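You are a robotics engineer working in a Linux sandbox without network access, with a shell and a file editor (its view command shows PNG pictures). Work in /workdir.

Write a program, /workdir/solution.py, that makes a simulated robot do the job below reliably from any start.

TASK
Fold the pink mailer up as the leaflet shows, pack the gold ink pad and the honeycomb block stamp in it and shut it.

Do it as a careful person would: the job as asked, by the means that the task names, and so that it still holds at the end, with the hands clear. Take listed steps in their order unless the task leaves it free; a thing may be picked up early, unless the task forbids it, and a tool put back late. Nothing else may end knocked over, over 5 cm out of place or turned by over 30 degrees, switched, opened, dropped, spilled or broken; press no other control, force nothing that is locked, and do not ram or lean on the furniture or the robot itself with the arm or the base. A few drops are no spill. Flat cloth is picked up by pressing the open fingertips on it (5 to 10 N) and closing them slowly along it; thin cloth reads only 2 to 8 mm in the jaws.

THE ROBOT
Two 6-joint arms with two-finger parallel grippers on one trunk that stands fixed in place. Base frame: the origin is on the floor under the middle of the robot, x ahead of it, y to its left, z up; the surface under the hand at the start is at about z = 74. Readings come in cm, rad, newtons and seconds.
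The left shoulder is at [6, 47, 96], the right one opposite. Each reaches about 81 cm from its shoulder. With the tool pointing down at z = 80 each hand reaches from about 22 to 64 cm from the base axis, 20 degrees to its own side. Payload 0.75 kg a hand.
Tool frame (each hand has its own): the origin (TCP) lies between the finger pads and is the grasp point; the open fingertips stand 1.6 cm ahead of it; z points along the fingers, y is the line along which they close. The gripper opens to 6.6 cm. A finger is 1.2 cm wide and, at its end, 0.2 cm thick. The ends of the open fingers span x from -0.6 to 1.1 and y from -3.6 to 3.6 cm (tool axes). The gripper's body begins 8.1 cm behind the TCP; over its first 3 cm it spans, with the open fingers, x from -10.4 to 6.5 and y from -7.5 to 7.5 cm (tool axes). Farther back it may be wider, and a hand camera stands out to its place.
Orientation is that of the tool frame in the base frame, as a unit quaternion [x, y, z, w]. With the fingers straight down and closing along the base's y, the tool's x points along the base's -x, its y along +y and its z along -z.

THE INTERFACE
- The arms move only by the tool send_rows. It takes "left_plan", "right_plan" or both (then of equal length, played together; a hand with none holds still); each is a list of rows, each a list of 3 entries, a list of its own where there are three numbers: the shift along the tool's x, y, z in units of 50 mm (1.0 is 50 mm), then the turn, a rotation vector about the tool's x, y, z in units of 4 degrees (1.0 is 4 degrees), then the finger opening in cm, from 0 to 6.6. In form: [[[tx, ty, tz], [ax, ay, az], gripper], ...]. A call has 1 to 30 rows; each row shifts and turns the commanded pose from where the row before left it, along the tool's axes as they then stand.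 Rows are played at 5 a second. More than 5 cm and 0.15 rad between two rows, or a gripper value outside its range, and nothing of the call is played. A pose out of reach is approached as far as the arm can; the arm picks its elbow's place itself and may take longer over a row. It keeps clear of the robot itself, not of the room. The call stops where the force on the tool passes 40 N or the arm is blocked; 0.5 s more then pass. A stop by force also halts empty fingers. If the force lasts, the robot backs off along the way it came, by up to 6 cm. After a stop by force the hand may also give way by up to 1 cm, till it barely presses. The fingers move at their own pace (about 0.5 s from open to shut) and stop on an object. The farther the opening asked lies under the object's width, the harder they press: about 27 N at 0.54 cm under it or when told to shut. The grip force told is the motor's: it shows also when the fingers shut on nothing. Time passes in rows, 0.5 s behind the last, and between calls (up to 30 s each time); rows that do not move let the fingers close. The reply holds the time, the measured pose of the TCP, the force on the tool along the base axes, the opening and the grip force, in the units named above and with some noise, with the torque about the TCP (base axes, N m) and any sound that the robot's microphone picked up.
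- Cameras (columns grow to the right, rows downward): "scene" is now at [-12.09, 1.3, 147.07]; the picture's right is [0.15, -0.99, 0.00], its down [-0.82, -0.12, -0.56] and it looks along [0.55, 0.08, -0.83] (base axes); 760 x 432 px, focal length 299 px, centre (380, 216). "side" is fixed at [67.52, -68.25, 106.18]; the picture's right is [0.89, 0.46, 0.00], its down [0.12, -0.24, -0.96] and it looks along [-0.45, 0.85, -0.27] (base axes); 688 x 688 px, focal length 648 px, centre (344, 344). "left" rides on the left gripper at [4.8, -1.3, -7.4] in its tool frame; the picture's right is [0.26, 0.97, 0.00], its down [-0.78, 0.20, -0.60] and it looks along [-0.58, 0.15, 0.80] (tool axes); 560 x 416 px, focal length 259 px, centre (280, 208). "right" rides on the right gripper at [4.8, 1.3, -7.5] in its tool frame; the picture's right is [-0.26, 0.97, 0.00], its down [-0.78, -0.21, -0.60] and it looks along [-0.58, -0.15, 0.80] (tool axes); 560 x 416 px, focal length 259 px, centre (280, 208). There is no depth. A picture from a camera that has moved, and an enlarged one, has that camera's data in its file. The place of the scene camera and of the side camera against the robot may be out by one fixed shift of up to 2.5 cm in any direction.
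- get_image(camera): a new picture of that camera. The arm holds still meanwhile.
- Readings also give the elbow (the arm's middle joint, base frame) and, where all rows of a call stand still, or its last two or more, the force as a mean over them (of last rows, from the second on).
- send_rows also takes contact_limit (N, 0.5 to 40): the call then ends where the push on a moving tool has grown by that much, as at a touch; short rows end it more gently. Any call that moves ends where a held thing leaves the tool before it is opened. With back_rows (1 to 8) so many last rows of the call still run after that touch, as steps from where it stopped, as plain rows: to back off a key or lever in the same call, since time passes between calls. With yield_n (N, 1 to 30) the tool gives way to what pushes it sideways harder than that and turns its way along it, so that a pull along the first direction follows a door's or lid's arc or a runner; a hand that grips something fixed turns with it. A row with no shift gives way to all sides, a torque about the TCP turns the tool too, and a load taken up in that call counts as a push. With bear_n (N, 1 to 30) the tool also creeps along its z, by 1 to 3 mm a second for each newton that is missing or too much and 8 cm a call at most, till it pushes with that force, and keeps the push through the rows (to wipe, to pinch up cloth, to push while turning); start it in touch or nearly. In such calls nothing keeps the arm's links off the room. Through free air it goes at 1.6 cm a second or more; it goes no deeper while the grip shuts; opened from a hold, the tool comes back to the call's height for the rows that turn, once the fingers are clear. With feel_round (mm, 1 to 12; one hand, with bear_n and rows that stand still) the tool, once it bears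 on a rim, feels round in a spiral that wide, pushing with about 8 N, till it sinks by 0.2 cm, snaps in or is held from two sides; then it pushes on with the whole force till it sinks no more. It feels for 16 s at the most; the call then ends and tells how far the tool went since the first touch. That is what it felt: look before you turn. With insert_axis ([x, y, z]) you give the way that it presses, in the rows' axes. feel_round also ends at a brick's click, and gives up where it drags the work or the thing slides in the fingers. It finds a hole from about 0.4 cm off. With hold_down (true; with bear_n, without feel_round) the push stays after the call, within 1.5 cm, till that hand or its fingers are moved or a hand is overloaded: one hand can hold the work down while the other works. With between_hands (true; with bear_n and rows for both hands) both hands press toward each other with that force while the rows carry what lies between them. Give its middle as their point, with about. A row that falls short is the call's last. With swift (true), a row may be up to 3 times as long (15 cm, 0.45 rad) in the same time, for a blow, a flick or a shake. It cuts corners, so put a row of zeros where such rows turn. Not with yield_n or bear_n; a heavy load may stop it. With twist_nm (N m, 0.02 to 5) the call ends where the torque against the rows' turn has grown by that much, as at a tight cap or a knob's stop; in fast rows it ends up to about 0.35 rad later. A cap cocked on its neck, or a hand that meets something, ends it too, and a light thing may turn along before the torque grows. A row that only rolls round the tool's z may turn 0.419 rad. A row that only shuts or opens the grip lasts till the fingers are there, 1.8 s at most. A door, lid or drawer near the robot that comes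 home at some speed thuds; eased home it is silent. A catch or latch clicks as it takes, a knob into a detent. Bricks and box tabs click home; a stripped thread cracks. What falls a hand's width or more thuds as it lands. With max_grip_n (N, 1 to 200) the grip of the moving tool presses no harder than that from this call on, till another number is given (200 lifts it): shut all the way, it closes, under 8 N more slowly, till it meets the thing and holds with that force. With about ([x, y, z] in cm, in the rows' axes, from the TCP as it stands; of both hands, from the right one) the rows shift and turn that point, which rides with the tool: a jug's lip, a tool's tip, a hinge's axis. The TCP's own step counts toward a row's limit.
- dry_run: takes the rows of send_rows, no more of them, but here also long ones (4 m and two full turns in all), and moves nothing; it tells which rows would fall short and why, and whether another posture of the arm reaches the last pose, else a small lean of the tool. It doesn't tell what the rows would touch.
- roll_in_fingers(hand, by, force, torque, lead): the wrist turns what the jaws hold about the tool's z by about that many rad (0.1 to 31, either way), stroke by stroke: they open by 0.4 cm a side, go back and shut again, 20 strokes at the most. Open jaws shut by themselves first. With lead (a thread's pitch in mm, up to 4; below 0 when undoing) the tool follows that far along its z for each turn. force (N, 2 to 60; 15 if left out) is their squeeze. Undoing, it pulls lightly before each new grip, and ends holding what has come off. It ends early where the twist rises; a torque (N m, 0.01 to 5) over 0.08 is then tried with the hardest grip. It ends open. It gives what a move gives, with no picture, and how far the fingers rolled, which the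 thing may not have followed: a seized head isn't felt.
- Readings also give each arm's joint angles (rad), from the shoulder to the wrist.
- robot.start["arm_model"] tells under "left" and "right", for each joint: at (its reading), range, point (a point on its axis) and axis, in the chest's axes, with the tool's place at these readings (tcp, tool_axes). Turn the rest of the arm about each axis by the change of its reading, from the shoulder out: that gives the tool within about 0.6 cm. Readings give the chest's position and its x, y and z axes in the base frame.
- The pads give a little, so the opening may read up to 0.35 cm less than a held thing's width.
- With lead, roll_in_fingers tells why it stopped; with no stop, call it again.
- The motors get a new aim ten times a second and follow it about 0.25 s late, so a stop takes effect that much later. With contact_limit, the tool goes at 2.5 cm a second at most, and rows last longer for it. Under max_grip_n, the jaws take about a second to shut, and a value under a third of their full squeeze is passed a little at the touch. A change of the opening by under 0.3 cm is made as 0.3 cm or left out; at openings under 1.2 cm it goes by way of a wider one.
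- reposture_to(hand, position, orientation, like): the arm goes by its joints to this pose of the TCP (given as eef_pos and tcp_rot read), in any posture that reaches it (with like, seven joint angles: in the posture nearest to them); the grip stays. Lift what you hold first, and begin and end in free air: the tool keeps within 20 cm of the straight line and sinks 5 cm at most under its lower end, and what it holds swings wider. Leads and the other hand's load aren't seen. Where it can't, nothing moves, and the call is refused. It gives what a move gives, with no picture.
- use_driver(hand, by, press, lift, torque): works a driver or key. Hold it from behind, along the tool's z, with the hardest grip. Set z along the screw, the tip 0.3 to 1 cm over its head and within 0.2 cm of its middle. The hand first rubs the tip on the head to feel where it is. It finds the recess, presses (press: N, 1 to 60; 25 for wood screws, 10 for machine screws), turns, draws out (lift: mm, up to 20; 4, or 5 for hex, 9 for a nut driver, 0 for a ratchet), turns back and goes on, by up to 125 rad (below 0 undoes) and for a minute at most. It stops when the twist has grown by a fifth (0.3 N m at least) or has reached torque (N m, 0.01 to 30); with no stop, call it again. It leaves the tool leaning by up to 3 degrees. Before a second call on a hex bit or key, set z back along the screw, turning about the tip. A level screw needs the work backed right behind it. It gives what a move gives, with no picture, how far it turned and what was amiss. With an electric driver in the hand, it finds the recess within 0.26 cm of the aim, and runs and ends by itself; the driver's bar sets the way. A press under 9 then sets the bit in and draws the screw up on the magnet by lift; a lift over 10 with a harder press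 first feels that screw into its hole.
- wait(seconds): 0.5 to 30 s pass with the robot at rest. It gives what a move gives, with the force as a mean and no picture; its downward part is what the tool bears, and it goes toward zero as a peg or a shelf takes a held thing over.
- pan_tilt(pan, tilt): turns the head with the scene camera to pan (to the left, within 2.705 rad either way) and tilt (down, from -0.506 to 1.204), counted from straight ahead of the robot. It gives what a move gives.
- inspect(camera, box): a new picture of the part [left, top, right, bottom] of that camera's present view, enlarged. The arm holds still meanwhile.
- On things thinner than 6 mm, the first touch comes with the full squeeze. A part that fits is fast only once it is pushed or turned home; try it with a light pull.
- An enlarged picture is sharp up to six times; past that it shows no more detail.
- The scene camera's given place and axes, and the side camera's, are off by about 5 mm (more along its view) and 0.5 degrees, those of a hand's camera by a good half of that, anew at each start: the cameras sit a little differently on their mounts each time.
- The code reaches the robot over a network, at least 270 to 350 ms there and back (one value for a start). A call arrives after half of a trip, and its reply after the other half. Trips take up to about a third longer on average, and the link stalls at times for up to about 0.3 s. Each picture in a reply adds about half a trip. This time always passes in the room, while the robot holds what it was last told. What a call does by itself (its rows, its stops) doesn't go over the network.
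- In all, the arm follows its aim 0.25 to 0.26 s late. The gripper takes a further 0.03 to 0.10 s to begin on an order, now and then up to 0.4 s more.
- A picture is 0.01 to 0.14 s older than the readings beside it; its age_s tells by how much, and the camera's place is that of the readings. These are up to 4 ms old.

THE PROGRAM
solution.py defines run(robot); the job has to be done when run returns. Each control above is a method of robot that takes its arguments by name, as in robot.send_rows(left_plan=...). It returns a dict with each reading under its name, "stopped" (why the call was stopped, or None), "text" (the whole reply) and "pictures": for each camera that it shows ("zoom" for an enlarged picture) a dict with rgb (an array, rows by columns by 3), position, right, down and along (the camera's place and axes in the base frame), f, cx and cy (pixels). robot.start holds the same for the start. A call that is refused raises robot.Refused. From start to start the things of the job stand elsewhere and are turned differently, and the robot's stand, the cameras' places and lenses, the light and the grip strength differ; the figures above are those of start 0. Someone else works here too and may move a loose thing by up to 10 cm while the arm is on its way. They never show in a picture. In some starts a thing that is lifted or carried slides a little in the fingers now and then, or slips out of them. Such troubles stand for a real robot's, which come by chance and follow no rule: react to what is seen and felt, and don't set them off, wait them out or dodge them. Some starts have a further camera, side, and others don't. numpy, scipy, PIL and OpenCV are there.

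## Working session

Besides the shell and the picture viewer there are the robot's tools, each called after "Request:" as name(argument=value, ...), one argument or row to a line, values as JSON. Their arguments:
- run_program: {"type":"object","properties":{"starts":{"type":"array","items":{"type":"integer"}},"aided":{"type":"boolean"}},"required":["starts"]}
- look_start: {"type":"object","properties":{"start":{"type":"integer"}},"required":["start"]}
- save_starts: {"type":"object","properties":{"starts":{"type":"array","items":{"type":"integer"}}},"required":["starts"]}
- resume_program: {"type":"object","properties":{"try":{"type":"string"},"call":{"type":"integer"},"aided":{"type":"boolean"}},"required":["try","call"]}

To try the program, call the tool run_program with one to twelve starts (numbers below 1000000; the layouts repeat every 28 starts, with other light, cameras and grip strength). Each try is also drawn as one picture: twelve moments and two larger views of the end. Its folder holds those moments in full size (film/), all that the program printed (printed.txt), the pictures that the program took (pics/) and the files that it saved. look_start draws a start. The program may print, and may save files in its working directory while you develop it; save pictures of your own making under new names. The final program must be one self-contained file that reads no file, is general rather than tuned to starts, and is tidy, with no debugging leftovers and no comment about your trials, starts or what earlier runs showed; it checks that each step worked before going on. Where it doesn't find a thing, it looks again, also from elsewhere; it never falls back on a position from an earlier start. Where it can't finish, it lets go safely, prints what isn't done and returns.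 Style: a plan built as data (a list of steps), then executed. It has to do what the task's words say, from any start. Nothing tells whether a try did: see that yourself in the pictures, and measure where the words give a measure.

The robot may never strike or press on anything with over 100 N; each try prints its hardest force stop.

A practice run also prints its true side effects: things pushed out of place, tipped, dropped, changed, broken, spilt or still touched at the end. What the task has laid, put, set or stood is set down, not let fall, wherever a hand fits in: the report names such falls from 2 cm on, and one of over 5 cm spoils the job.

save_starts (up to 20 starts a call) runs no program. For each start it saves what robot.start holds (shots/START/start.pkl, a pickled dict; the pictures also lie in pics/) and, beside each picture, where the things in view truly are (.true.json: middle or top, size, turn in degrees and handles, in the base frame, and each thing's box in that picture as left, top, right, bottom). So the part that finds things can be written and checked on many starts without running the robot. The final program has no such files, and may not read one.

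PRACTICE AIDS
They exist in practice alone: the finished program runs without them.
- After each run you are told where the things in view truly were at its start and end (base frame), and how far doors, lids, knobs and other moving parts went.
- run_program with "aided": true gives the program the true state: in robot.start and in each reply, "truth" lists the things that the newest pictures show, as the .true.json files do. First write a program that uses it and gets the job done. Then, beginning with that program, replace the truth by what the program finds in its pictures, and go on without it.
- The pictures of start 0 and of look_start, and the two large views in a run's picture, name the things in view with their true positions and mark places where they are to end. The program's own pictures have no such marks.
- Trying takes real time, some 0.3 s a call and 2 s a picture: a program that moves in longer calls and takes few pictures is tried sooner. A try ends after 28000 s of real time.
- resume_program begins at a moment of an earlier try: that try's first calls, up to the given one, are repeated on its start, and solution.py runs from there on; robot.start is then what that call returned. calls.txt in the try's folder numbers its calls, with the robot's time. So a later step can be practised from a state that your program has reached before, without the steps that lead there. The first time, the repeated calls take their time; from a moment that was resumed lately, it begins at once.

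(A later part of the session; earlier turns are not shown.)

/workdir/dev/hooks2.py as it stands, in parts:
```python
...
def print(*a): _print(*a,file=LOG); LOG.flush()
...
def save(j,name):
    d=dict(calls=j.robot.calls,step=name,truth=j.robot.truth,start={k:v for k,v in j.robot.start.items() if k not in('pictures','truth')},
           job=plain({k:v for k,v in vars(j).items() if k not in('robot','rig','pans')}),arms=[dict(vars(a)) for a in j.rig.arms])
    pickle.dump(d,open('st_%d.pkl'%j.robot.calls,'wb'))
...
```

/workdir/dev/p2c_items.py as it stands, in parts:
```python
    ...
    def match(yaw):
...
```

Request:
run_program(
  starts=[124,125,126,127,128,129,130,131],
)

```text
start 124: the program ran to its end; ended at 1633 s after 1186 calls; force stops 1, the hardest at 45 N; side effects: none; picture: runs/098_start124/film.png
truly, at the start (base frame, cm): pink mailer middle [29.6, -13.9, 74.1], turned -97.0 degrees; gold ink pad middle [37.4, 27.8, 74.9], turned -120.0 degrees; pink mailer inside top [30.0, -13.9, 74.3], turned -97.0 degrees; honeycomb block stamp middle [35.0, -39.7, 74.9], turned 128.0 degrees; pink mailer right back ear middle [37.0, -26.5, 74.1], turned to 0.0 degrees (shut 90.0, open 0.0); pink mailer right wall top middle [27.7, -29.6, 74.1], turned to 0.0 degrees (shut 90.0, open 0.0); pink mailer right inner wall middle [27.3, -32.9, 74.1], turned to 0.0 degrees (shut 90.0, open 0.0); pink mailer right outer wall middle [28.1, -26.2, 74.1], turned to -0.0 degrees (shut 90.0, open 0.0); pink mailer left inner wall middle [31.9, 5.1, 74.1], turned to 0.0 degrees (shut 90.0, open 0.0); pink mailer left wall top middle [31.5, 1.8, 74.1], turned to 0.0 degrees (shut 90.0, open 0.0); pink mailer right lid wing middle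 [46.0, -26.4, 74.1], turned to 0.0 degrees (shut 90.0, open 0.0); pink mailer left outer wall middle [31.1, -1.6, 74.1], turned to -0.0 degrees (shut 90.0, open 0.0); pink mailer left back ear middle [39.7, -3.4, 74.1], turned to 0.0 degrees (shut 90.0, open 0.0); pink mailer right front ear middle [19.4, -24.3, 74.1], turned to -0.0 degrees (shut 90.0, open 0.0); pink mailer back wall middle [38.5, -15.0, 74.1], turned to -0.0 degrees (shut 90.0, open 0.0); pink mailer left front ear middle [22.2, -1.3, 74.1], turned to -0.0 degrees (shut 90.0, open 0.0)
truly, at the end (base frame, cm): pink mailer middle [33.7, -3.0, 74.1], turned -84.0 degrees; gold ink pad middle [33.8, 0.7, 75.2], turned 94.0 degrees; pink mailer inside top [34.1, -2.9, 74.3], turned -84.0 degrees; honeycomb block stamp middle [33.9, -6.6, 75.2], turned -85.0 degrees; pink mailer right wall top middle [34.6, -11.9, 80.3], turned to 82.4 degrees (shut 90.0, open 0.0); pink mailer right front ear middle [31.3, -12.3, 77.1], turned to 89.5 degrees (shut 90.0, open 0.0); pink mailer right outer wall middle [34.6, -12.3, 77.2], turned to 89.6 degrees (shut 90.0, open 0.0); pink mailer right inner wall middle [34.6, -11.6, 77.3], turned to 96.8 degrees (shut 90.0, open 0.0); pink mailer right lid wing middle [34.5, -11.0, 77.8], turned to 93.3 degrees (shut 90.0, open 0.0); pink mailer right back ear middle [37.8, -11.6, 77.0], turned to 89.5 degrees (shut 90.0, open 0.0); napkin middle [58.1, 51.1, 76.7], its own corners [[47.9, 61.7, 78.5], [51.7, 48.0, 74.0], [67.2, 41.5, 74.8], [73.1, 49.6, 75.5]], 23% lying open; pink mailer left wall top middle [32.7, 6.0, 80.3], turned to 82.1 degrees (shut 90.0, open 0.0); pink mailer left outer wall middle [32.7, 6.3, 77.2], turned to 89.6 degrees (shut 90.0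, open 0.0); pink mailer left front ear middle [29.4, 5.7, 77.1], turned to 89.5 degrees (shut 90.0, open 0.0); pink mailer left back ear middle [35.9, 6.3, 77.0], turned to 89.5 degrees (shut 90.0, open 0.0); pink mailer left inner wall middle [32.8, 5.6, 77.3], turned to 97.2 degrees (shut 90.0, open 0.0)
truly, parts that move: pink mailer right back ear turns from 90 (shut) to 0 (open) degrees: 0 at the start, -11.9 to 138.4 on the way, 89.5 at the end; pink mailer right wall top turns from 90 (shut) to 0 (open) degrees: 0 at the start, 0 to 99 on the way, 82.4 at the end; pink mailer right inner wall turns from 90 (shut) to 0 (open) degrees: 0 at the start, -1.6 to 109.6 on the way, 96.8 at the end; pink mailer right outer wall turns from 90 (shut) to 0 (open) degrees: -0 at the start, -0.1 to 92.7 on the way, 89.6 at the end; pink mailer left inner wall turns from 90 (shut) to 0 (open) degrees: 0 at the start, -1.6 to 110 on the way, 97.2 at the end; pink mailer left wall top turns from 90 (shut) to 0 (open) degrees: 0 at the start, -0.3 to 99.2 on the way, 82.1 at the end; pink mailer right lid wing turns from 90 (shut) to 0 (open) degrees: 0 at the start, -16.1 to 172 on the way, 93.3 at the end; pink mailer left outer wall turns from 90 (shut) to 0 (open) degrees: -0 at the start, -0.2 to 90.5 on the way, 89.6 at the end
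Could not raise the left side: the side flap stays flat
The mailer is folded, packed and shut.

start 125: the program ran to its end; ended at 1288 s after 904 calls; force stops 0; side effects: none; picture: runs/098_start125/film.png
truly, at the start (base frame, cm): pink mailer middle [27.8, -10.3, 74.1], turned -111.0 degrees; gold ink pad middle [39.0, 27.4, 74.9], turned 149.0 degrees; pink mailer inside top [28.2, -10.4, 74.3], turned -111.0 degrees; honeycomb block stamp middle [36.1, -38.0, 74.9], turned -132.0 degrees; pink mailer right lid wing middle [40.8, -26.4, 74.1], turned to 0.0 degrees (shut 90.0, open 0.0); pink mailer right back ear middle [31.9, -24.3, 74.1], turned to 0.0 degrees (shut 90.0, open 0.0); pink mailer left inner wall middle [34.7, 7.6, 74.1], turned to 0.0 degrees (shut 90.0, open 0.0); pink mailer left wall top middle [33.5, 4.5, 74.1], turned to 0.0 degrees (shut 90.0, open 0.0); pink mailer left outer wall middle [32.3, 1.3, 74.1], turned to -0.0 degrees (shut 90.0, open 0.0); pink mailer lid middle [44.4, -16.6, 74.1], turned to -0.0 degrees (shut 90.0, open 0.0); pink mailer back wall middle [36.2, -13.5, 74.1], turned to -0.0 degrees (shut 90.0, open 0.0); pink mailer left back ear middle [40.2, -2.6, 74.1], turned to 0.0 degrees (shut 90.0, open 0.0); pink mailer left front ear middle [23.8, 3.7, 74.1], turned to -0.0 degrees (shut 90.0, open 0.0); pink mailer tuck flap middle [52.3, -19.6, 74.1], turned to -0.0 degrees (shut 90.0, open 0.0); pink mailer right outer wall middle [23.4, -21.8, 74.1], turned to -0.0 degrees (shut 90.0, open 0.0); pink mailer right wall top middle [22.2, -25.0, 74.1], turned to 0.0 degrees (shut 90.0, open 0.0)
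truly, at the end (base frame, cm): pink mailer middle [33.5, -4.1, 74.1], turned -85.0 degrees; gold ink pad middle [33.2, -0.6, 75.2], turned 94.0 degrees; pink mailer inside top [33.9, -4.1, 74.3], turned -85.0 degrees; honeycomb block stamp middle [33.9, -7.6, 75.2], turned -85.0 degrees; pink mailer right wall top middle [34.3, -13.1, 80.3], turned to 82.4 degrees (shut 90.0, open 0.0); pink mailer right front ear middle [31.0, -13.4, 77.1], turned to 89.5 degrees (shut 90.0, open 0.0); pink mailer right outer wall middle [34.3, -13.4, 77.2], turned to 89.6 degrees (shut 90.0, open 0.0); pink mailer right inner wall middle [34.3, -12.7, 77.3], turned to 96.8 degrees (shut 90.0, open 0.0); pink mailer right lid wing middle [34.2, -12.1, 77.8], turned to 94.7 degrees (shut 90.0, open 0.0); pink mailer right back ear middle [37.5, -12.8, 77.0], turned to 89.5 degrees (shut 90.0, open 0.0); napkin middle [58.1, 51.1, 76.7], its own corners [[47.9, 61.7, 78.5], [51.7, 48.0, 74.0], [67.2, 41.5, 74.8], [73.1, 49.6, 75.5]], 23% lying open; pink mailer left wall top middle [32.7, 4.9, 80.3], turned to 80.6 degrees (shut 90.0, open 0.0); pink mailer lid middle [33.5, -4.1, 80.0], turned to 91.1 degrees (shut 90.0, open 0.0); pink mailer left outer wall middle [32.7, 5.2, 77.2], turned to 89.6 degrees (shut 90.0, open 0.0); pink mailer left back ear middle [35.9, 5.1, 77.0], turned to 89.5 degrees (shut 90.0, open 0.0); pink mailer left front ear middle [29.4, 4.6, 77.1], turned to 89.5 degrees (shut 90.0, open 0.0)
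truly, parts that move: pink mailer right lid wing turns from 90 (shut) to 0 (open) degrees: 0 at the start, -22.5 to 172 on the way, 94.7 at the end; pink mailer right back ear turns from 90 (shut) to 0 (open) degrees: 0 at the start, -14.6 to 141.1 on the way, 89.5 at the end; pink mailer left inner wall turns from 90 (shut) to 0 (open) degrees: 0 at the start, 0 to 108.3 on the way, 98.7 at the end; pink mailer left wall top turns from 90 (shut) to 0 (open) degrees: 0 at the start, 0 to 97.2 on the way, 80.6 at the end; pink mailer left outer wall turns from 90 (shut) to 0 (open) degrees: -0 at the start, -0.1 to 90.4 on the way, 89.6 at the end; pink mailer lid turns from 90 (shut) to 0 (open) degrees: -0 at the start, -7.2 to 91.1 on the way, 91.1 at the end; pink mailer back wall turns from 90 (shut) to 0 (open) degrees: -0 at the start, -0 to 133.5 on the way, 91.2 at the end; pink mailer left back ear turns from 90 (shut) to 0 (open) degrees: 0 at the start, -0.4 to 163.8 on the way, 89.5 at the end
The mailer is folded, packed and shut.

start 126: the program ran to its end; ended at 1372 s after 890 calls; force stops 0; side effects: none; picture: runs/098_start126/film.png
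truly, at the start (base frame, cm): pink mailer middle [33.6, -3.1, 74.1], turned -103.0 degrees; gold ink pad middle [39.5, 29.9, 74.9], turned 158.0 degrees; pink mailer inside top [33.9, -3.2, 74.3], turned -103.0 degrees; honeycomb block stamp middle [45.9, -37.0, 74.9], turned 93.0 degrees; pink mailer right outer wall middle [30.7, -15.2, 74.1], turned to -0.0 degrees (shut 90.0, open 0.0); pink mailer right wall top middle [30.0, -18.4, 74.1], turned to 0.0 degrees (shut 90.0, open 0.0); pink mailer right inner wall middle [29.2, -21.7, 74.1], turned to 0.0 degrees (shut 90.0, open 0.0); pink mailer right back ear middle [39.5, -16.4, 74.1], turned to 0.0 degrees (shut 90.0, open 0.0); pink mailer left front ear middle [27.6, 10.2, 74.1], turned to -0.0 degrees (shut 90.0, open 0.0); pink mailer right front ear middle [22.3, -12.4, 74.1], turned to -0.0 degrees (shut 90.0, open 0.0); pink mailer left outer wall middle [36.4, 9.0, 74.1], turned to -0.0 degrees (shut 90.0, open 0.0); pink mailer left wall top middle [37.2, 12.3, 74.1], turned to 0.0 degrees (shut 90.0, open 0.0); pink mailer back wall middle [42.3, -5.1, 74.1], turned to -0.0 degrees (shut 90.0, open 0.0); pink mailer front wall middle [24.9, -1.0, 74.1], turned to 0.0 degrees (shut 90.0, open 0.0); pink mailer left inner wall middle [37.9, 15.5, 74.1], turned to 0.0 degrees (shut 90.0, open 0.0); pink mailer right lid wing middle [48.5, -17.3, 74.1], turned to 0.0 degrees (shut 90.0, open 0.0)
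truly, at the end (base frame, cm): pink mailer middle [35.0, -3.7, 74.1], turned -86.0 degrees; gold ink pad middle [35.2, -0.2, 75.2], turned 95.0 degrees; pink mailer inside top [35.4, -3.6, 74.3], turned -86.0 degrees; honeycomb block stamp middle [35.3, -7.1, 75.2], turned 94.0 degrees; pink mailer right wall top middle [35.7, -12.7, 80.3], turned to 82.5 degrees (shut 90.0, open 0.0); pink mailer right front ear middle [32.4, -12.9, 77.1], turned to 89.5 degrees (shut 90.0, open 0.0); pink mailer right outer wall middle [35.7, -13.0, 77.2], turned to 89.6 degrees (shut 90.0, open 0.0); pink mailer right inner wall middle [35.6, -12.3, 77.3], turned to 96.8 degrees (shut 90.0, open 0.0); pink mailer right lid wing middle [35.6, -11.7, 77.8], turned to 94.9 degrees (shut 90.0, open 0.0); pink mailer right back ear middle [38.9, -12.4, 77.0], turned to 89.5 degrees (shut 90.0, open 0.0); pink mailer left wall top middle [34.4, 5.3, 80.3], turned to 81.0 degrees (shut 90.0, open 0.0); pink mailer left outer wall middle [34.4, 5.7, 77.2], turned to 89.6 degrees (shut 90.0, open 0.0); pink mailer lid middle [35.1, -3.7, 80.0], turned to 91.0 degrees (shut 90.0, open 0.0); pink mailer left front ear middle [31.1, 5.1, 77.1], turned to 89.5 degrees (shut 90.0, open 0.0); pink mailer left inner wall middle [34.4, 4.9, 77.4], turned to 98.3 degrees (shut 90.0, open 0.0); pink mailer left back ear middle [37.6, 5.5, 77.0], turned to 89.5 degrees (shut 90.0, open 0.0)
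truly, parts that move: pink mailer right outer wall turns from 90 (shut) to 0 (open) degrees: -0 at the start, -0.1 to 96.7 on the way, 89.6 at the end; pink mailer right wall top turns from 90 (shut) to 0 (open) degrees: 0 at the start, 0 to 98.8 on the way, 82.5 at the end; pink mailer right inner wall turns from 90 (shut) to 0 (open) degrees: 0 at the start, 0 to 105.5 on the way, 96.8 at the end; pink mailer right back ear turns from 90 (shut) to 0 (open) degrees: 0 at the start, -9.7 to 142.2 on the way, 89.5 at the end; pink mailer left front ear turns from 90 (shut) to 0 (open) degrees: -0 at the start, -18.6 to 154.2 on the way, 89.5 at the end; pink mailer right front ear turns from 90 (shut) to 0 (open) degrees: -0 at the start, -20.3 to 144.2 on the way, 89.5 at the end; pink mailer left outer wall turns from 90 (shut) to 0 (open) degrees: -0 at the start, -0.1 to 90.4 on the way, 89.6 at the end; pink mailer left wall top turns from 90 (shut) to 0 (open) degrees: 0 at the start, 0 to 99.2 on the way, 81 at the end
The mailer is folded, packed and shut.

start 127: the program ran to its end; ended at 1364 s after 938 calls; force stops 0; side effects: none; picture: runs/098_start127/film.png
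truly, at the start (base frame, cm): pink mailer middle [25.2, 0.5, 74.1], turned -110.0 degrees; gold ink pad middle [34.7, 33.4, 74.9], turned 26.0 degrees; pink mailer inside top [25.6, 0.4, 74.3], turned -110.0 degrees; honeycomb block stamp middle [32.4, -31.8, 74.9], turned -141.0 degrees; pink mailer right back ear middle [29.6, -13.4, 74.1], turned to 0.0 degrees (shut 90.0, open 0.0); pink mailer right lid wing middle [38.5, -15.3, 74.1], turned to 0.0 degrees (shut 90.0, open 0.0); pink mailer back wall middle [33.7, -2.5, 74.1], turned to -0.0 degrees (shut 90.0, open 0.0); pink mailer lid middle [41.9, -5.4, 74.1], turned to -0.0 degrees (shut 90.0, open 0.0); pink mailer right outer wall middle [21.1, -11.2, 74.1], turned to -0.0 degrees (shut 90.0, open 0.0); pink mailer right wall top middle [19.9, -14.4, 74.1], turned to 0.0 degrees (shut 90.0, open 0.0); pink mailer right inner wall middle [18.8, -17.5, 74.1], turned to 0.0 degrees (shut 90.0, open 0.0); pink mailer tuck flap middle [49.9, -8.3, 74.1], turned to -0.0 degrees (shut 90.0, open 0.0); pink mailer left wall top middle [30.5, 15.4, 74.1], turned to 0.0 degrees (shut 90.0, open 0.0); pink mailer left outer wall middle [29.4, 12.2, 74.1], turned to -0.0 degrees (shut 90.0, open 0.0); pink mailer left inner wall middle [31.6, 18.5, 74.1], turned to 0.0 degrees (shut 90.0, open 0.0); pink mailer left lid wing middle [45.5, 4.4, 74.1], turned to 0.0 degrees (shut 90.0, open 0.0)
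truly, at the end (base frame, cm): pink mailer middle [34.3, -3.5, 74.1], turned -86.0 degrees; gold ink pad middle [35.1, 0.0, 75.2], turned -85.0 degrees; pink mailer inside top [34.7, -3.4, 74.3], turned -86.0 degrees; honeycomb block stamp middle [35.4, -6.8, 75.2], turned -86.0 degrees; pink mailer right wall top middle [35.0, -12.5, 80.3], turned to 82.6 degrees (shut 90.0, open 0.0); pink mailer right front ear middle [31.7, -12.7, 77.1], turned to 89.5 degrees (shut 90.0, open 0.0); pink mailer right outer wall middle [35.0, -12.8, 77.2], turned to 89.6 degrees (shut 90.0, open 0.0); pink mailer right inner wall middle [35.0, -12.1, 77.3], turned to 96.7 degrees (shut 90.0, open 0.0); pink mailer right lid wing middle [35.0, -11.5, 77.8], turned to 93.9 degrees (shut 90.0, open 0.0); pink mailer right back ear middle [38.2, -12.2, 77.0], turned to 89.5 degrees (shut 90.0, open 0.0); pink mailer left wall top middle [33.6, 5.5, 80.3], turned to 80.5 degrees (shut 90.0, open 0.0); pink mailer left outer wall middle [33.6, 5.8, 77.2], turned to 89.6 degrees (shut 90.0, open 0.0); pink mailer left front ear middle [30.3, 5.3, 77.1], turned to 89.5 degrees (shut 90.0, open 0.0); pink mailer left inner wall middle [33.6, 5.1, 77.4], turned to 98.7 degrees (shut 90.0, open 0.0); napkin middle [58.1, 56.1, 76.7], its own corners [[47.9, 66.7, 78.5], [51.7, 53.0, 74.0], [67.2, 46.5, 74.8], [73.1, 54.6, 75.5]], 23% lying open; pink mailer lid middle [34.3, -3.5, 80.0], turned to 91.1 degrees (shut 90.0, open 0.0)
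truly, parts that move: pink mailer right back ear turns from 90 (shut) to 0 (open) degrees: 0 at the start, -14.1 to 141.3 on the way, 89.5 at the end; pink mailer right lid wing turns from 90 (shut) to 0 (open) degrees: 0 at the start, -22 to 172 on the way, 93.9 at the end; pink mailer back wall turns from 90 (shut) to 0 (open) degrees: -0 at the start, -0 to 131.6 on the way, 91.2 at the end; pink mailer lid turns from 90 (shut) to 0 (open) degrees: -0 at the start, -5.7 to 91.1 on the way, 91.1 at the end; pink mailer right outer wall turns from 90 (shut) to 0 (open) degrees: -0 at the start, -0.1 to 95.7 on the way, 89.6 at the end; pink mailer right wall top turns from 90 (shut) to 0 (open) degrees: 0 at the start, 0 to 98.1 on the way, 82.6 at the end; pink mailer right inner wall turns from 90 (shut) to 0 (open) degrees: 0 at the start, 0 to 112.3 on the way, 96.7 at the end; pink mailer tuck flap turns from 90 (shut) to 0 (open) degrees: -0 at the start, -0 to 119.9 on the way, 88.5 at the end
The mailer is folded, packed and shut.

start 128: the program ran to its end; ended at 1427 s after 962 calls; force stops 0; side effects: none; picture: runs/098_start128/film.png
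truly, at the start (base frame, cm): pink mailer middle [27.0, -15.3, 74.1], turned -95.0 degrees; gold ink pad middle [40.5, 29.0, 74.9], turned -165.0 degrees; pink mailer inside top [27.4, -15.3, 74.3], turned -95.0 degrees; honeycomb block stamp middle [37.0, -38.1, 74.9], turned -62.0 degrees; pink mailer left inner wall middle [28.8, 3.7, 74.1], turned to 0.0 degrees (shut 90.0, open 0.0); pink mailer left wall top middle [28.5, 0.4, 74.1], turned to 0.0 degrees (shut 90.0, open 0.0); pink mailer left back ear middle [36.8, -4.6, 74.1], turned to 0.0 degrees (shut 90.0, open 0.0); pink mailer left outer wall middle [28.1, -3.0, 74.1], turned to -0.0 degrees (shut 90.0, open 0.0); pink mailer right back ear middle [34.7, -27.7, 74.1], turned to 0.0 degrees (shut 90.0, open 0.0); pink mailer left lid wing middle [45.7, -6.5, 74.1], turned to 0.0 degrees (shut 90.0, open 0.0); pink mailer right wall top middle [25.5, -31.0, 74.1], turned to 0.0 degrees (shut 90.0, open 0.0); pink mailer right outer wall middle [25.8, -27.7, 74.1], turned to -0.0 degrees (shut 90.0, open 0.0); pink mailer right inner wall middle [25.2, -34.3, 74.1], turned to 0.0 degrees (shut 90.0, open 0.0); pink mailer right lid wing middle [43.8, -27.4, 74.1], turned to 0.0 degrees (shut 90.0, open 0.0); pink mailer left front ear middle [19.3, -2.9, 74.1], turned to -0.0 degrees (shut 90.0, open 0.0); pink mailer back wall middle [35.9, -16.1, 74.1], turned to -0.0 degrees (shut 90.0, open 0.0)
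truly, at the end (base frame, cm): pink mailer middle [33.5, -4.3, 74.1], turned -84.0 degrees; gold ink pad middle [34.0, -0.6, 75.2], turned 96.0 degrees; pink mailer inside top [33.9, -4.2, 74.3], turned -84.0 degrees; honeycomb block stamp middle [34.2, -7.7, 75.2], turned 96.0 degrees; pink mailer right wall top middle [34.4, -13.2, 80.3], turned to 82.0 degrees (shut 90.0, open 0.0); pink mailer right front ear middle [31.1, -13.6, 77.1], turned to 89.5 degrees (shut 90.0, open 0.0); pink mailer right outer wall middle [34.4, -13.6, 77.2], turned to 89.6 degrees (shut 90.0, open 0.0); pink mailer right inner wall middle [34.4, -12.8, 77.3], turned to 97.2 degrees (shut 90.0, open 0.0); pink mailer right lid wing middle [34.3, -12.2, 77.8], turned to 94.8 degrees (shut 90.0, open 0.0); pink mailer right back ear middle [37.6, -12.9, 77.0], turned to 89.5 degrees (shut 90.0, open 0.0); pink mailer left wall top middle [32.5, 4.7, 80.3], turned to 80.8 degrees (shut 90.0, open 0.0); napkin middle [58.1, 51.1, 76.7], its own corners [[47.9, 61.7, 78.5], [51.7, 48.0, 74.0], [67.2, 41.5, 74.8], [73.1, 49.6, 75.5]], 23% lying open; pink mailer lid middle [33.5, -4.2, 80.0], turned to 91.1 degrees (shut 90.0, open 0.0); pink mailer left outer wall middle [32.5, 5.0, 77.2], turned to 89.6 degrees (shut 90.0, open 0.0); pink mailer left front ear middle [29.2, 4.4, 77.1], turned to 89.5 degrees (shut 90.0, open 0.0); pink mailer left back ear middle [35.7, 5.0, 77.0], turned to 89.5 degrees (shut 90.0, open 0.0)
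truly, parts that move: pink mailer left inner wall turns from 90 (shut) to 0 (open) degrees: 0 at the start, -1.6 to 108.1 on the way, 98.4 at the end; pink mailer left wall top turns from 90 (shut) to 0 (open) degrees: 0 at the start, 0 to 98.6 on the way, 80.8 at the end; pink mailer left back ear turns from 90 (shut) to 0 (open) degrees: 0 at the start, -0.1 to 163.5 on the way, 89.5 at the end; pink mailer left outer wall turns from 90 (shut) to 0 (open) degrees: -0 at the start, -0.1 to 90.4 on the way, 89.6 at the end; pink mailer right back ear turns from 90 (shut) to 0 (open) degrees: 0 at the start, -12.5 to 143.4 on the way, 89.5 at the end; pink mailer left lid wing turns from 90 (shut) to 0 (open) degrees: 0 at the start, -1.1 to 172 on the way, 95.1 at the end; pink mailer right wall top turns from 90 (shut) to 0 (open) degrees: 0 at the start, 0 to 99.1 on the way, 82 at the end; pink mailer right outer wall turns from 90 (shut) to 0 (open) degrees: -0 at the start, -0.1 to 96.2 on the way, 89.6 at the end
Could not pack the gold ink pad: the gold ink pad is not where it was
The mailer is folded, packed and shut.

start 129: the program ran to its end; ended at 1356 s after 925 calls; force stops 0; side effects: none; picture: runs/098_start129/film.png
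truly, at the start (base frame, cm): pink mailer middle [35.4, 4.5, 74.1], turned -58.0 degrees; gold ink pad middle [52.6, 37.3, 74.9], turned 97.0 degrees; pink mailer inside top [35.7, 4.8, 74.3], turned -58.0 degrees; honeycomb block stamp middle [49.9, -30.6, 74.9], turned -128.0 degrees; pink mailer left back ear middle [36.7, 19.1, 74.1], turned to 0.0 degrees (shut 90.0, open 0.0); pink mailer right front ear middle [34.0, -10.0, 74.1], turned to -0.0 degrees (shut 90.0, open 0.0); pink mailer right inner wall middle [45.4, -11.7, 74.1], turned to 0.0 degrees (shut 90.0, open 0.0); pink mailer right wall top middle [43.7, -8.9, 74.1], turned to 0.0 degrees (shut 90.0, open 0.0); pink mailer left lid wing middle [45.0, 22.8, 74.1], turned to 0.0 degrees (shut 90.0, open 0.0); pink mailer right outer wall middle [41.9, -6.0, 74.1], turned to -0.0 degrees (shut 90.0, open 0.0); pink mailer left outer wall middle [28.8, 15.1, 74.1], turned to -0.0 degrees (shut 90.0, open 0.0); pink mailer back wall middle [43.0, 9.3, 74.1], turned to -0.0 degrees (shut 90.0, open 0.0); pink mailer left wall top middle [27.1, 18.0, 74.1], turned to 0.0 degrees (shut 90.0, open 0.0); pink mailer left inner wall middle [25.3, 20.8, 74.1], turned to 0.0 degrees (shut 90.0, open 0.0); pink mailer lid middle [50.5, 13.9, 74.1], turned to -0.0 degrees (shut 90.0, open 0.0); pink mailer left front ear middle [21.8, 9.8, 74.1], turned to -0.0 degrees (shut 90.0, open 0.0)
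truly, at the end (base frame, cm): pink mailer middle [33.6, -4.1, 74.1], turned -85.0 degrees; gold ink pad middle [33.6, -0.7, 75.2], turned 96.0 degrees; pink mailer inside top [34.0, -4.1, 74.3], turned -85.0 degrees; honeycomb block stamp middle [34.3, -7.6, 75.2], turned -85.0 degrees; pink mailer right wall top middle [34.4, -13.1, 80.3], turned to 81.6 degrees (shut 90.0, open 0.0); pink mailer right front ear middle [31.1, -13.4, 77.1], turned to 89.5 degrees (shut 90.0, open 0.0); pink mailer right outer wall middle [34.4, -13.4, 77.2], turned to 89.6 degrees (shut 90.0, open 0.0); pink mailer right inner wall middle [34.3, -12.7, 77.3], turned to 97.6 degrees (shut 90.0, open 0.0); pink mailer right lid wing middle [34.3, -12.1, 77.8], turned to 95.3 degrees (shut 90.0, open 0.0); pink mailer right back ear middle [37.6, -12.8, 77.0], turned to 89.5 degrees (shut 90.0, open 0.0); pink mailer left wall top middle [32.7, 4.9, 80.3], turned to 80.7 degrees (shut 90.0, open 0.0); pink mailer left outer wall middle [32.7, 5.2, 77.2], turned to 89.6 degrees (shut 90.0, open 0.0); pink mailer lid middle [33.6, -4.1, 80.0], turned to 91.1 degrees (shut 90.0, open 0.0); pink mailer left front ear middle [29.4, 4.6, 77.1], turned to 89.5 degrees (shut 90.0, open 0.0); pink mailer left back ear middle [35.9, 5.1, 77.0], turned to 89.5 degrees (shut 90.0, open 0.0); pink mailer left inner wall middle [32.8, 4.5, 77.4], turned to 98.5 degrees (shut 90.0, open 0.0)
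truly, parts that move: pink mailer left back ear turns from 90 (shut) to 0 (open) degrees: 0 at the start, -0.1 to 159.4 on the way, 89.5 at the end; pink mailer right front ear turns from 90 (shut) to 0 (open) degrees: -0 at the start, -16.3 to 146.1 on the way, 89.5 at the end; pink mailer right inner wall turns from 90 (shut) to 0 (open) degrees: 0 at the start, -0.1 to 108.9 on the way, 97.6 at the end; pink mailer right wall top turns from 90 (shut) to 0 (open) degrees: 0 at the start, 0 to 97.7 on the way, 81.6 at the end; pink mailer left lid wing turns from 90 (shut) to 0 (open) degrees: 0 at the start, -1.8 to 172 on the way, 94.9 at the end; pink mailer right outer wall turns from 90 (shut) to 0 (open) degrees: -0 at the start, -0.1 to 95.7 on the way, 89.6 at the end; pink mailer left outer wall turns from 90 (shut) to 0 (open) degrees: -0 at the start, -0.1 to 90.4 on the way, 89.6 at the end; pink mailer back wall turns from 90 (shut) to 0 (open) degrees: -0 at the start, -0 to 130.9 on the way, 91.2 at the end
The mailer is folded, packed and shut.

start 130: the program ran to its end; ended at 1359 s after 916 calls; force stops 0; side effects: none; picture: runs/098_start130/film.png
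truly, at the start (base frame, cm): pink mailer middle [30.3, 3.8, 74.1], turned -110.0 degrees; gold ink pad middle [41.6, 42.5, 74.9], turned -31.0 degrees; pink mailer inside top [30.7, 3.7, 74.3], turned -110.0 degrees; honeycomb block stamp middle [32.9, -24.7, 74.9], turned -162.0 degrees; pink mailer right back ear middle [34.6, -10.1, 74.1], turned to 0.0 degrees (shut 90.0, open 0.0); pink mailer left inner wall middle [36.9, 21.8, 74.1], turned to 0.0 degrees (shut 90.0, open 0.0); pink mailer right outer wall middle [26.0, -7.8, 74.1], turned to -0.0 degrees (shut 90.0, open 0.0); pink mailer left wall top middle [35.8, 18.7, 74.1], turned to 0.0 degrees (shut 90.0, open 0.0); pink mailer right wall top middle [24.8, -11.0, 74.1], turned to 0.0 degrees (shut 90.0, open 0.0); pink mailer back wall middle [38.7, 0.7, 74.1], turned to -0.0 degrees (shut 90.0, open 0.0); pink mailer right lid wing middle [43.4, -12.1, 74.1], turned to 0.0 degrees (shut 90.0, open 0.0); pink mailer left outer wall middle [34.6, 15.5, 74.1], turned to -0.0 degrees (shut 90.0, open 0.0); pink mailer right inner wall middle [23.7, -14.1, 74.1], turned to 0.0 degrees (shut 90.0, open 0.0); pink mailer left front ear middle [26.1, 17.8, 74.1], turned to -0.0 degrees (shut 90.0, open 0.0); pink mailer lid middle [47.0, -2.3, 74.1], turned to -0.0 degrees (shut 90.0, open 0.0); pink mailer right front ear middle [18.0, -4.0, 74.1], turned to -0.0 degrees (shut 90.0, open 0.0)
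truly, at the end (base frame, cm): pink mailer middle [33.1, -4.3, 74.1], turned -87.0 degrees; gold ink pad middle [33.4, -0.5, 75.2], turned -87.0 degrees; pink mailer inside top [33.5, -4.2, 74.3], turned -87.0 degrees; honeycomb block stamp middle [33.2, -7.6, 75.2], turned -87.0 degrees; pink mailer right wall top middle [33.7, -13.3, 80.3], turned to 82.8 degrees (shut 90.0, open 0.0); pink mailer right front ear middle [30.4, -13.4, 77.1], turned to 89.5 degrees (shut 90.0, open 0.0); pink mailer right outer wall middle [33.7, -13.6, 77.2], turned to 89.6 degrees (shut 90.0, open 0.0); pink mailer right inner wall middle [33.7, -12.9, 77.3], turned to 96.4 degrees (shut 90.0, open 0.0); pink mailer right lid wing middle [33.6, -12.2, 77.8], turned to 95.5 degrees (shut 90.0, open 0.0); pink mailer right back ear middle [36.9, -13.1, 77.0], turned to 89.5 degrees (shut 90.0, open 0.0); pink mailer left wall top middle [32.6, 4.7, 80.3], turned to 81.2 degrees (shut 90.0, open 0.0); pink mailer left outer wall middle [32.6, 5.1, 77.2], turned to 89.6 degrees (shut 90.0, open 0.0); pink mailer left front ear middle [29.3, 4.5, 77.1], turned to 89.5 degrees (shut 90.0, open 0.0); pink mailer lid middle [33.2, -4.3, 80.0], turned to 91.0 degrees (shut 90.0, open 0.0); pink mailer left inner wall middle [32.6, 4.4, 77.4], turned to 98.0 degrees (shut 90.0, open 0.0); pink mailer left back ear middle [35.8, 4.9, 77.0], turned to 89.5 degrees (shut 90.0, open 0.0)
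truly, parts that move: pink mailer right back ear turns from 90 (shut) to 0 (open) degrees: 0 at the start, -13.7 to 138.4 on the way, 89.5 at the end; pink mailer left inner wall turns from 90 (shut) to 0 (open) degrees: 0 at the start, -1.6 to 108.3 on the way, 98 at the end; pink mailer right outer wall turns from 90 (shut) to 0 (open) degrees: -0 at the start, -0.1 to 96.2 on the way, 89.6 at the end; pink mailer left wall top turns from 90 (shut) to 0 (open) degrees: 0 at the start, 0 to 98.5 on the way, 81.2 at the end; pink mailer right wall top turns from 90 (shut) to 0 (open) degrees: 0 at the start, 0 to 98.7 on the way, 82.8 at the end; pink mailer back wall turns from 90 (shut) to 0 (open) degrees: -0 at the start, -0 to 133.7 on the way, 91.3 at the end; pink mailer right lid wing turns from 90 (shut) to 0 (open) degrees: 0 at the start, -25.6 to 172 on the way, 95.5 at the end; pink mailer left outer wall turns from 90 (shut) to 0 (open) degrees: -0 at the start, -0.1 to 90.4 on the way, 89.6 at the end
Could not pack the honeycomb block stamp: the honeycomb block stamp is not where it was
The mailer is folded, packed and shut.

start 131: the program ran to its end; ended at 1292 s after 911 calls; force stops 0; side effects: none; picture: runs/098_start131/film.png
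truly, at the start (base frame, cm): pink mailer middle [30.8, 8.0, 74.1], turned -105.0 degrees; gold ink pad middle [47.1, 34.5, 74.9], turned 77.0 degrees; pink mailer inside top [31.2, 7.9, 74.3], turned -105.0 degrees; honeycomb block stamp middle [37.5, -25.7, 74.9], turned 162.0 degrees; pink mailer right back ear middle [36.3, -5.5, 74.1], turned to 0.0 degrees (shut 90.0, open 0.0); pink mailer right outer wall middle [27.6, -4.0, 74.1], turned to -0.0 degrees (shut 90.0, open 0.0); pink mailer right wall top middle [26.7, -7.2, 74.1], turned to 0.0 degrees (shut 90.0, open 0.0); pink mailer right inner wall middle [25.8, -10.4, 74.1], turned to 0.0 degrees (shut 90.0, open 0.0); pink mailer right lid wing middle [45.3, -6.7, 74.1], turned to 0.0 degrees (shut 90.0, open 0.0); pink mailer back wall middle [39.5, 5.7, 74.1], turned to -0.0 degrees (shut 90.0, open 0.0); pink mailer right front ear middle [19.3, -0.9, 74.1], turned to -0.0 degrees (shut 90.0, open 0.0); pink mailer lid middle [48.0, 3.4, 74.1], turned to -0.0 degrees (shut 90.0, open 0.0); pink mailer left outer wall middle [34.1, 20.0, 74.1], turned to -0.0 degrees (shut 90.0, open 0.0); pink mailer left front ear middle [25.3, 21.5, 74.1], turned to -0.0 degrees (shut 90.0, open 0.0); pink mailer left wall top middle [34.9, 23.2, 74.1], turned to 0.0 degrees (shut 90.0, open 0.0); pink mailer front wall middle [22.2, 10.3, 74.1], turned to 0.0 degrees (shut 90.0, open 0.0)
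truly, at the end (base frame, cm): pink mailer middle [32.8, -3.3, 74.1], turned -86.0 degrees; gold ink pad middle [33.0, 0.3, 75.2], turned -86.0 degrees; pink mailer inside top [33.2, -3.2, 74.3], turned -86.0 degrees; honeycomb block stamp middle [33.1, -6.8, 75.2], turned -86.0 degrees; pink mailer right wall top middle [33.4, -12.3, 80.3], turned to 81.6 degrees (shut 90.0, open 0.0); pink mailer right front ear middle [30.1, -12.5, 77.1], turned to 89.5 degrees (shut 90.0, open 0.0); pink mailer right outer wall middle [33.5, -12.6, 77.2], turned to 89.6 degrees (shut 90.0, open 0.0); pink mailer right inner wall middle [33.4, -11.9, 77.3], turned to 97.7 degrees (shut 90.0, open 0.0); pink mailer right lid wing middle [33.4, -11.3, 77.8], turned to 95.0 degrees (shut 90.0, open 0.0); pink mailer right back ear middle [36.6, -12.0, 77.0], turned to 89.5 degrees (shut 90.0, open 0.0); pink mailer left wall top middle [32.1, 5.7, 80.3], turned to 80.3 degrees (shut 90.0, open 0.0); pink mailer left outer wall middle [32.1, 6.1, 77.2], turned to 89.6 degrees (shut 90.0, open 0.0); pink mailer left front ear middle [28.8, 5.5, 77.1], turned to 89.5 degrees (shut 90.0, open 0.0); pink mailer left inner wall middle [32.2, 5.3, 77.4], turned to 98.9 degrees (shut 90.0, open 0.0); pink mailer left back ear middle [35.4, 5.9, 77.0], turned to 89.5 degrees (shut 90.0, open 0.0); pink mailer lid middle [32.8, -3.3, 80.0], turned to 91.1 degrees (shut 90.0, open 0.0)
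truly, parts that move: pink mailer right back ear turns from 90 (shut) to 0 (open) degrees: 0 at the start, -14.1 to 143.4 on the way, 89.5 at the end; pink mailer right outer wall turns from 90 (shut) to 0 (open) degrees: -0 at the start, -0.1 to 93.8 on the way, 89.6 at the end; pink mailer right wall top turns from 90 (shut) to 0 (open) degrees: 0 at the start, 0 to 94 on the way, 81.6 at the end; pink mailer right inner wall turns from 90 (shut) to 0 (open) degrees: 0 at the start, 0 to 109.7 on the way, 97.7 at the end; pink mailer right lid wing turns from 90 (shut) to 0 (open) degrees: 0 at the start, -22.3 to 172 on the way, 95 at the end; pink mailer back wall turns from 90 (shut) to 0 (open) degrees: -0 at the start, -0 to 131 on the way, 91.2 at the end; pink mailer right front ear turns from 90 (shut) to 0 (open) degrees: -0 at the start, -20 to 146 on the way, 89.5 at the end; pink mailer lid turns from 90 (shut) to 0 (open) degrees: -0 at the start, -4.9 to 91.1 on the way, 91.1 at the end
The mailer is folded, packed and shut.
```

```bash
cd /workdir; grep -n -i "stop\|force" runs/098_start124/calls.txt | head; ls runs/098_start124/pics | tail -8; ls runs/097_start122/pics | tail -6; head -3 runs/098_start124/calls.txt | cut -c1-300
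```

```text
973_zoom.json
973_zoom.png
974_zoom.json
974_zoom.png
983_left.json
983_left.png
989_left.json
989_left.png
963_zoom.json
963_zoom.png
994_zoom.json
994_zoom.png
997_zoom.json
997_zoom.png
1 0.2 s dry_run
2 1.2 s send_rows
3 1.6 s dry_run
```

View /workdir/runs/098_start124/film.png

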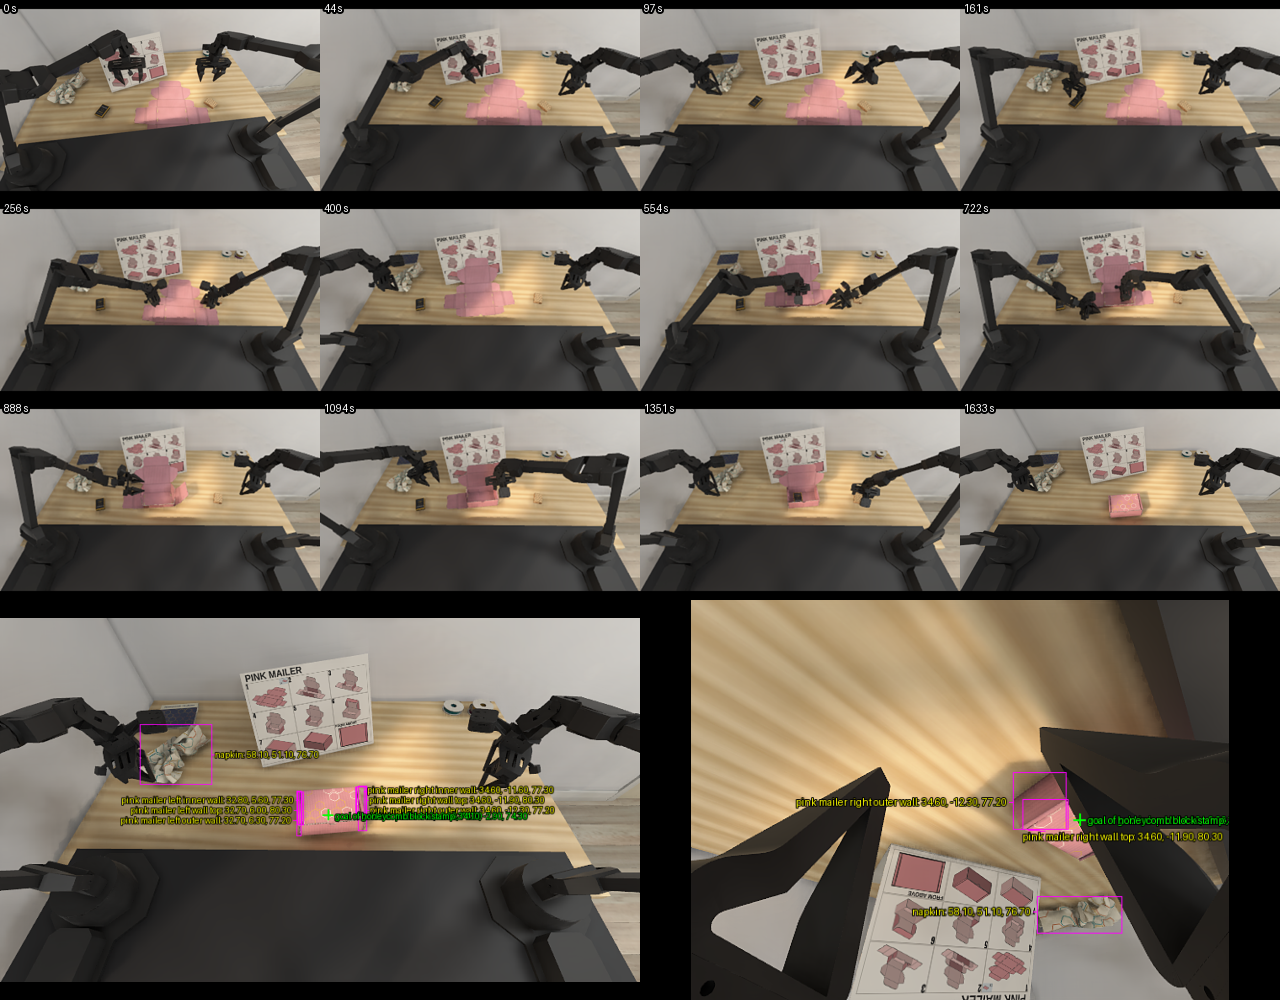

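```bash
cd /workdir; python3 - <<'E'
import glob,os,re
from PIL import Image, ImageDraw
runs=sorted(glob.glob('runs/09[678]_start*'))
tiles=[]
for r in runs:
    fs=sorted(glob.glob(r+'/pics/*.png'),key=lambda f:int(re.match(r'(\d+)',os.path.basename(f)).group(1)))
    names=[os.path.basename(f) for f in fs[-5:]]
    if r.endswith(('122','124')): print(r,names)
    hand=[f for f in fs if f.endswith(('left.png','right.png'))][-1]
    im=Image.open(hand).convert('RGB').resize((280,208))
    ImageDraw.Draw(im).text((3,3),r[-3:]+' '+os.path.basename(hand),fill=(255,255,0))
    tiles.append(im)
W=5
m=Image.new('RGB',(280*W,208*((len(tiles)+W-1)//W)))
for i,t in enumerate(tiles): m.paste(t,(280*(i%W),208*(i//W)))
m.save('dev/ends_a.png')
E
grep -n "send_rows" runs/098_start124/calls.txt | awk 'NF>4' | head
```

```text
runs/097_start122 ['994_zoom.png', '997_zoom.png', '1039_zoom.png', '1043_right.png', '1048_zoom.png']
runs/098_start124 ['1195_zoom.png', '1198_zoom.png', '1242_zoom.png', '1246_right.png', '1251_zoom.png']
```

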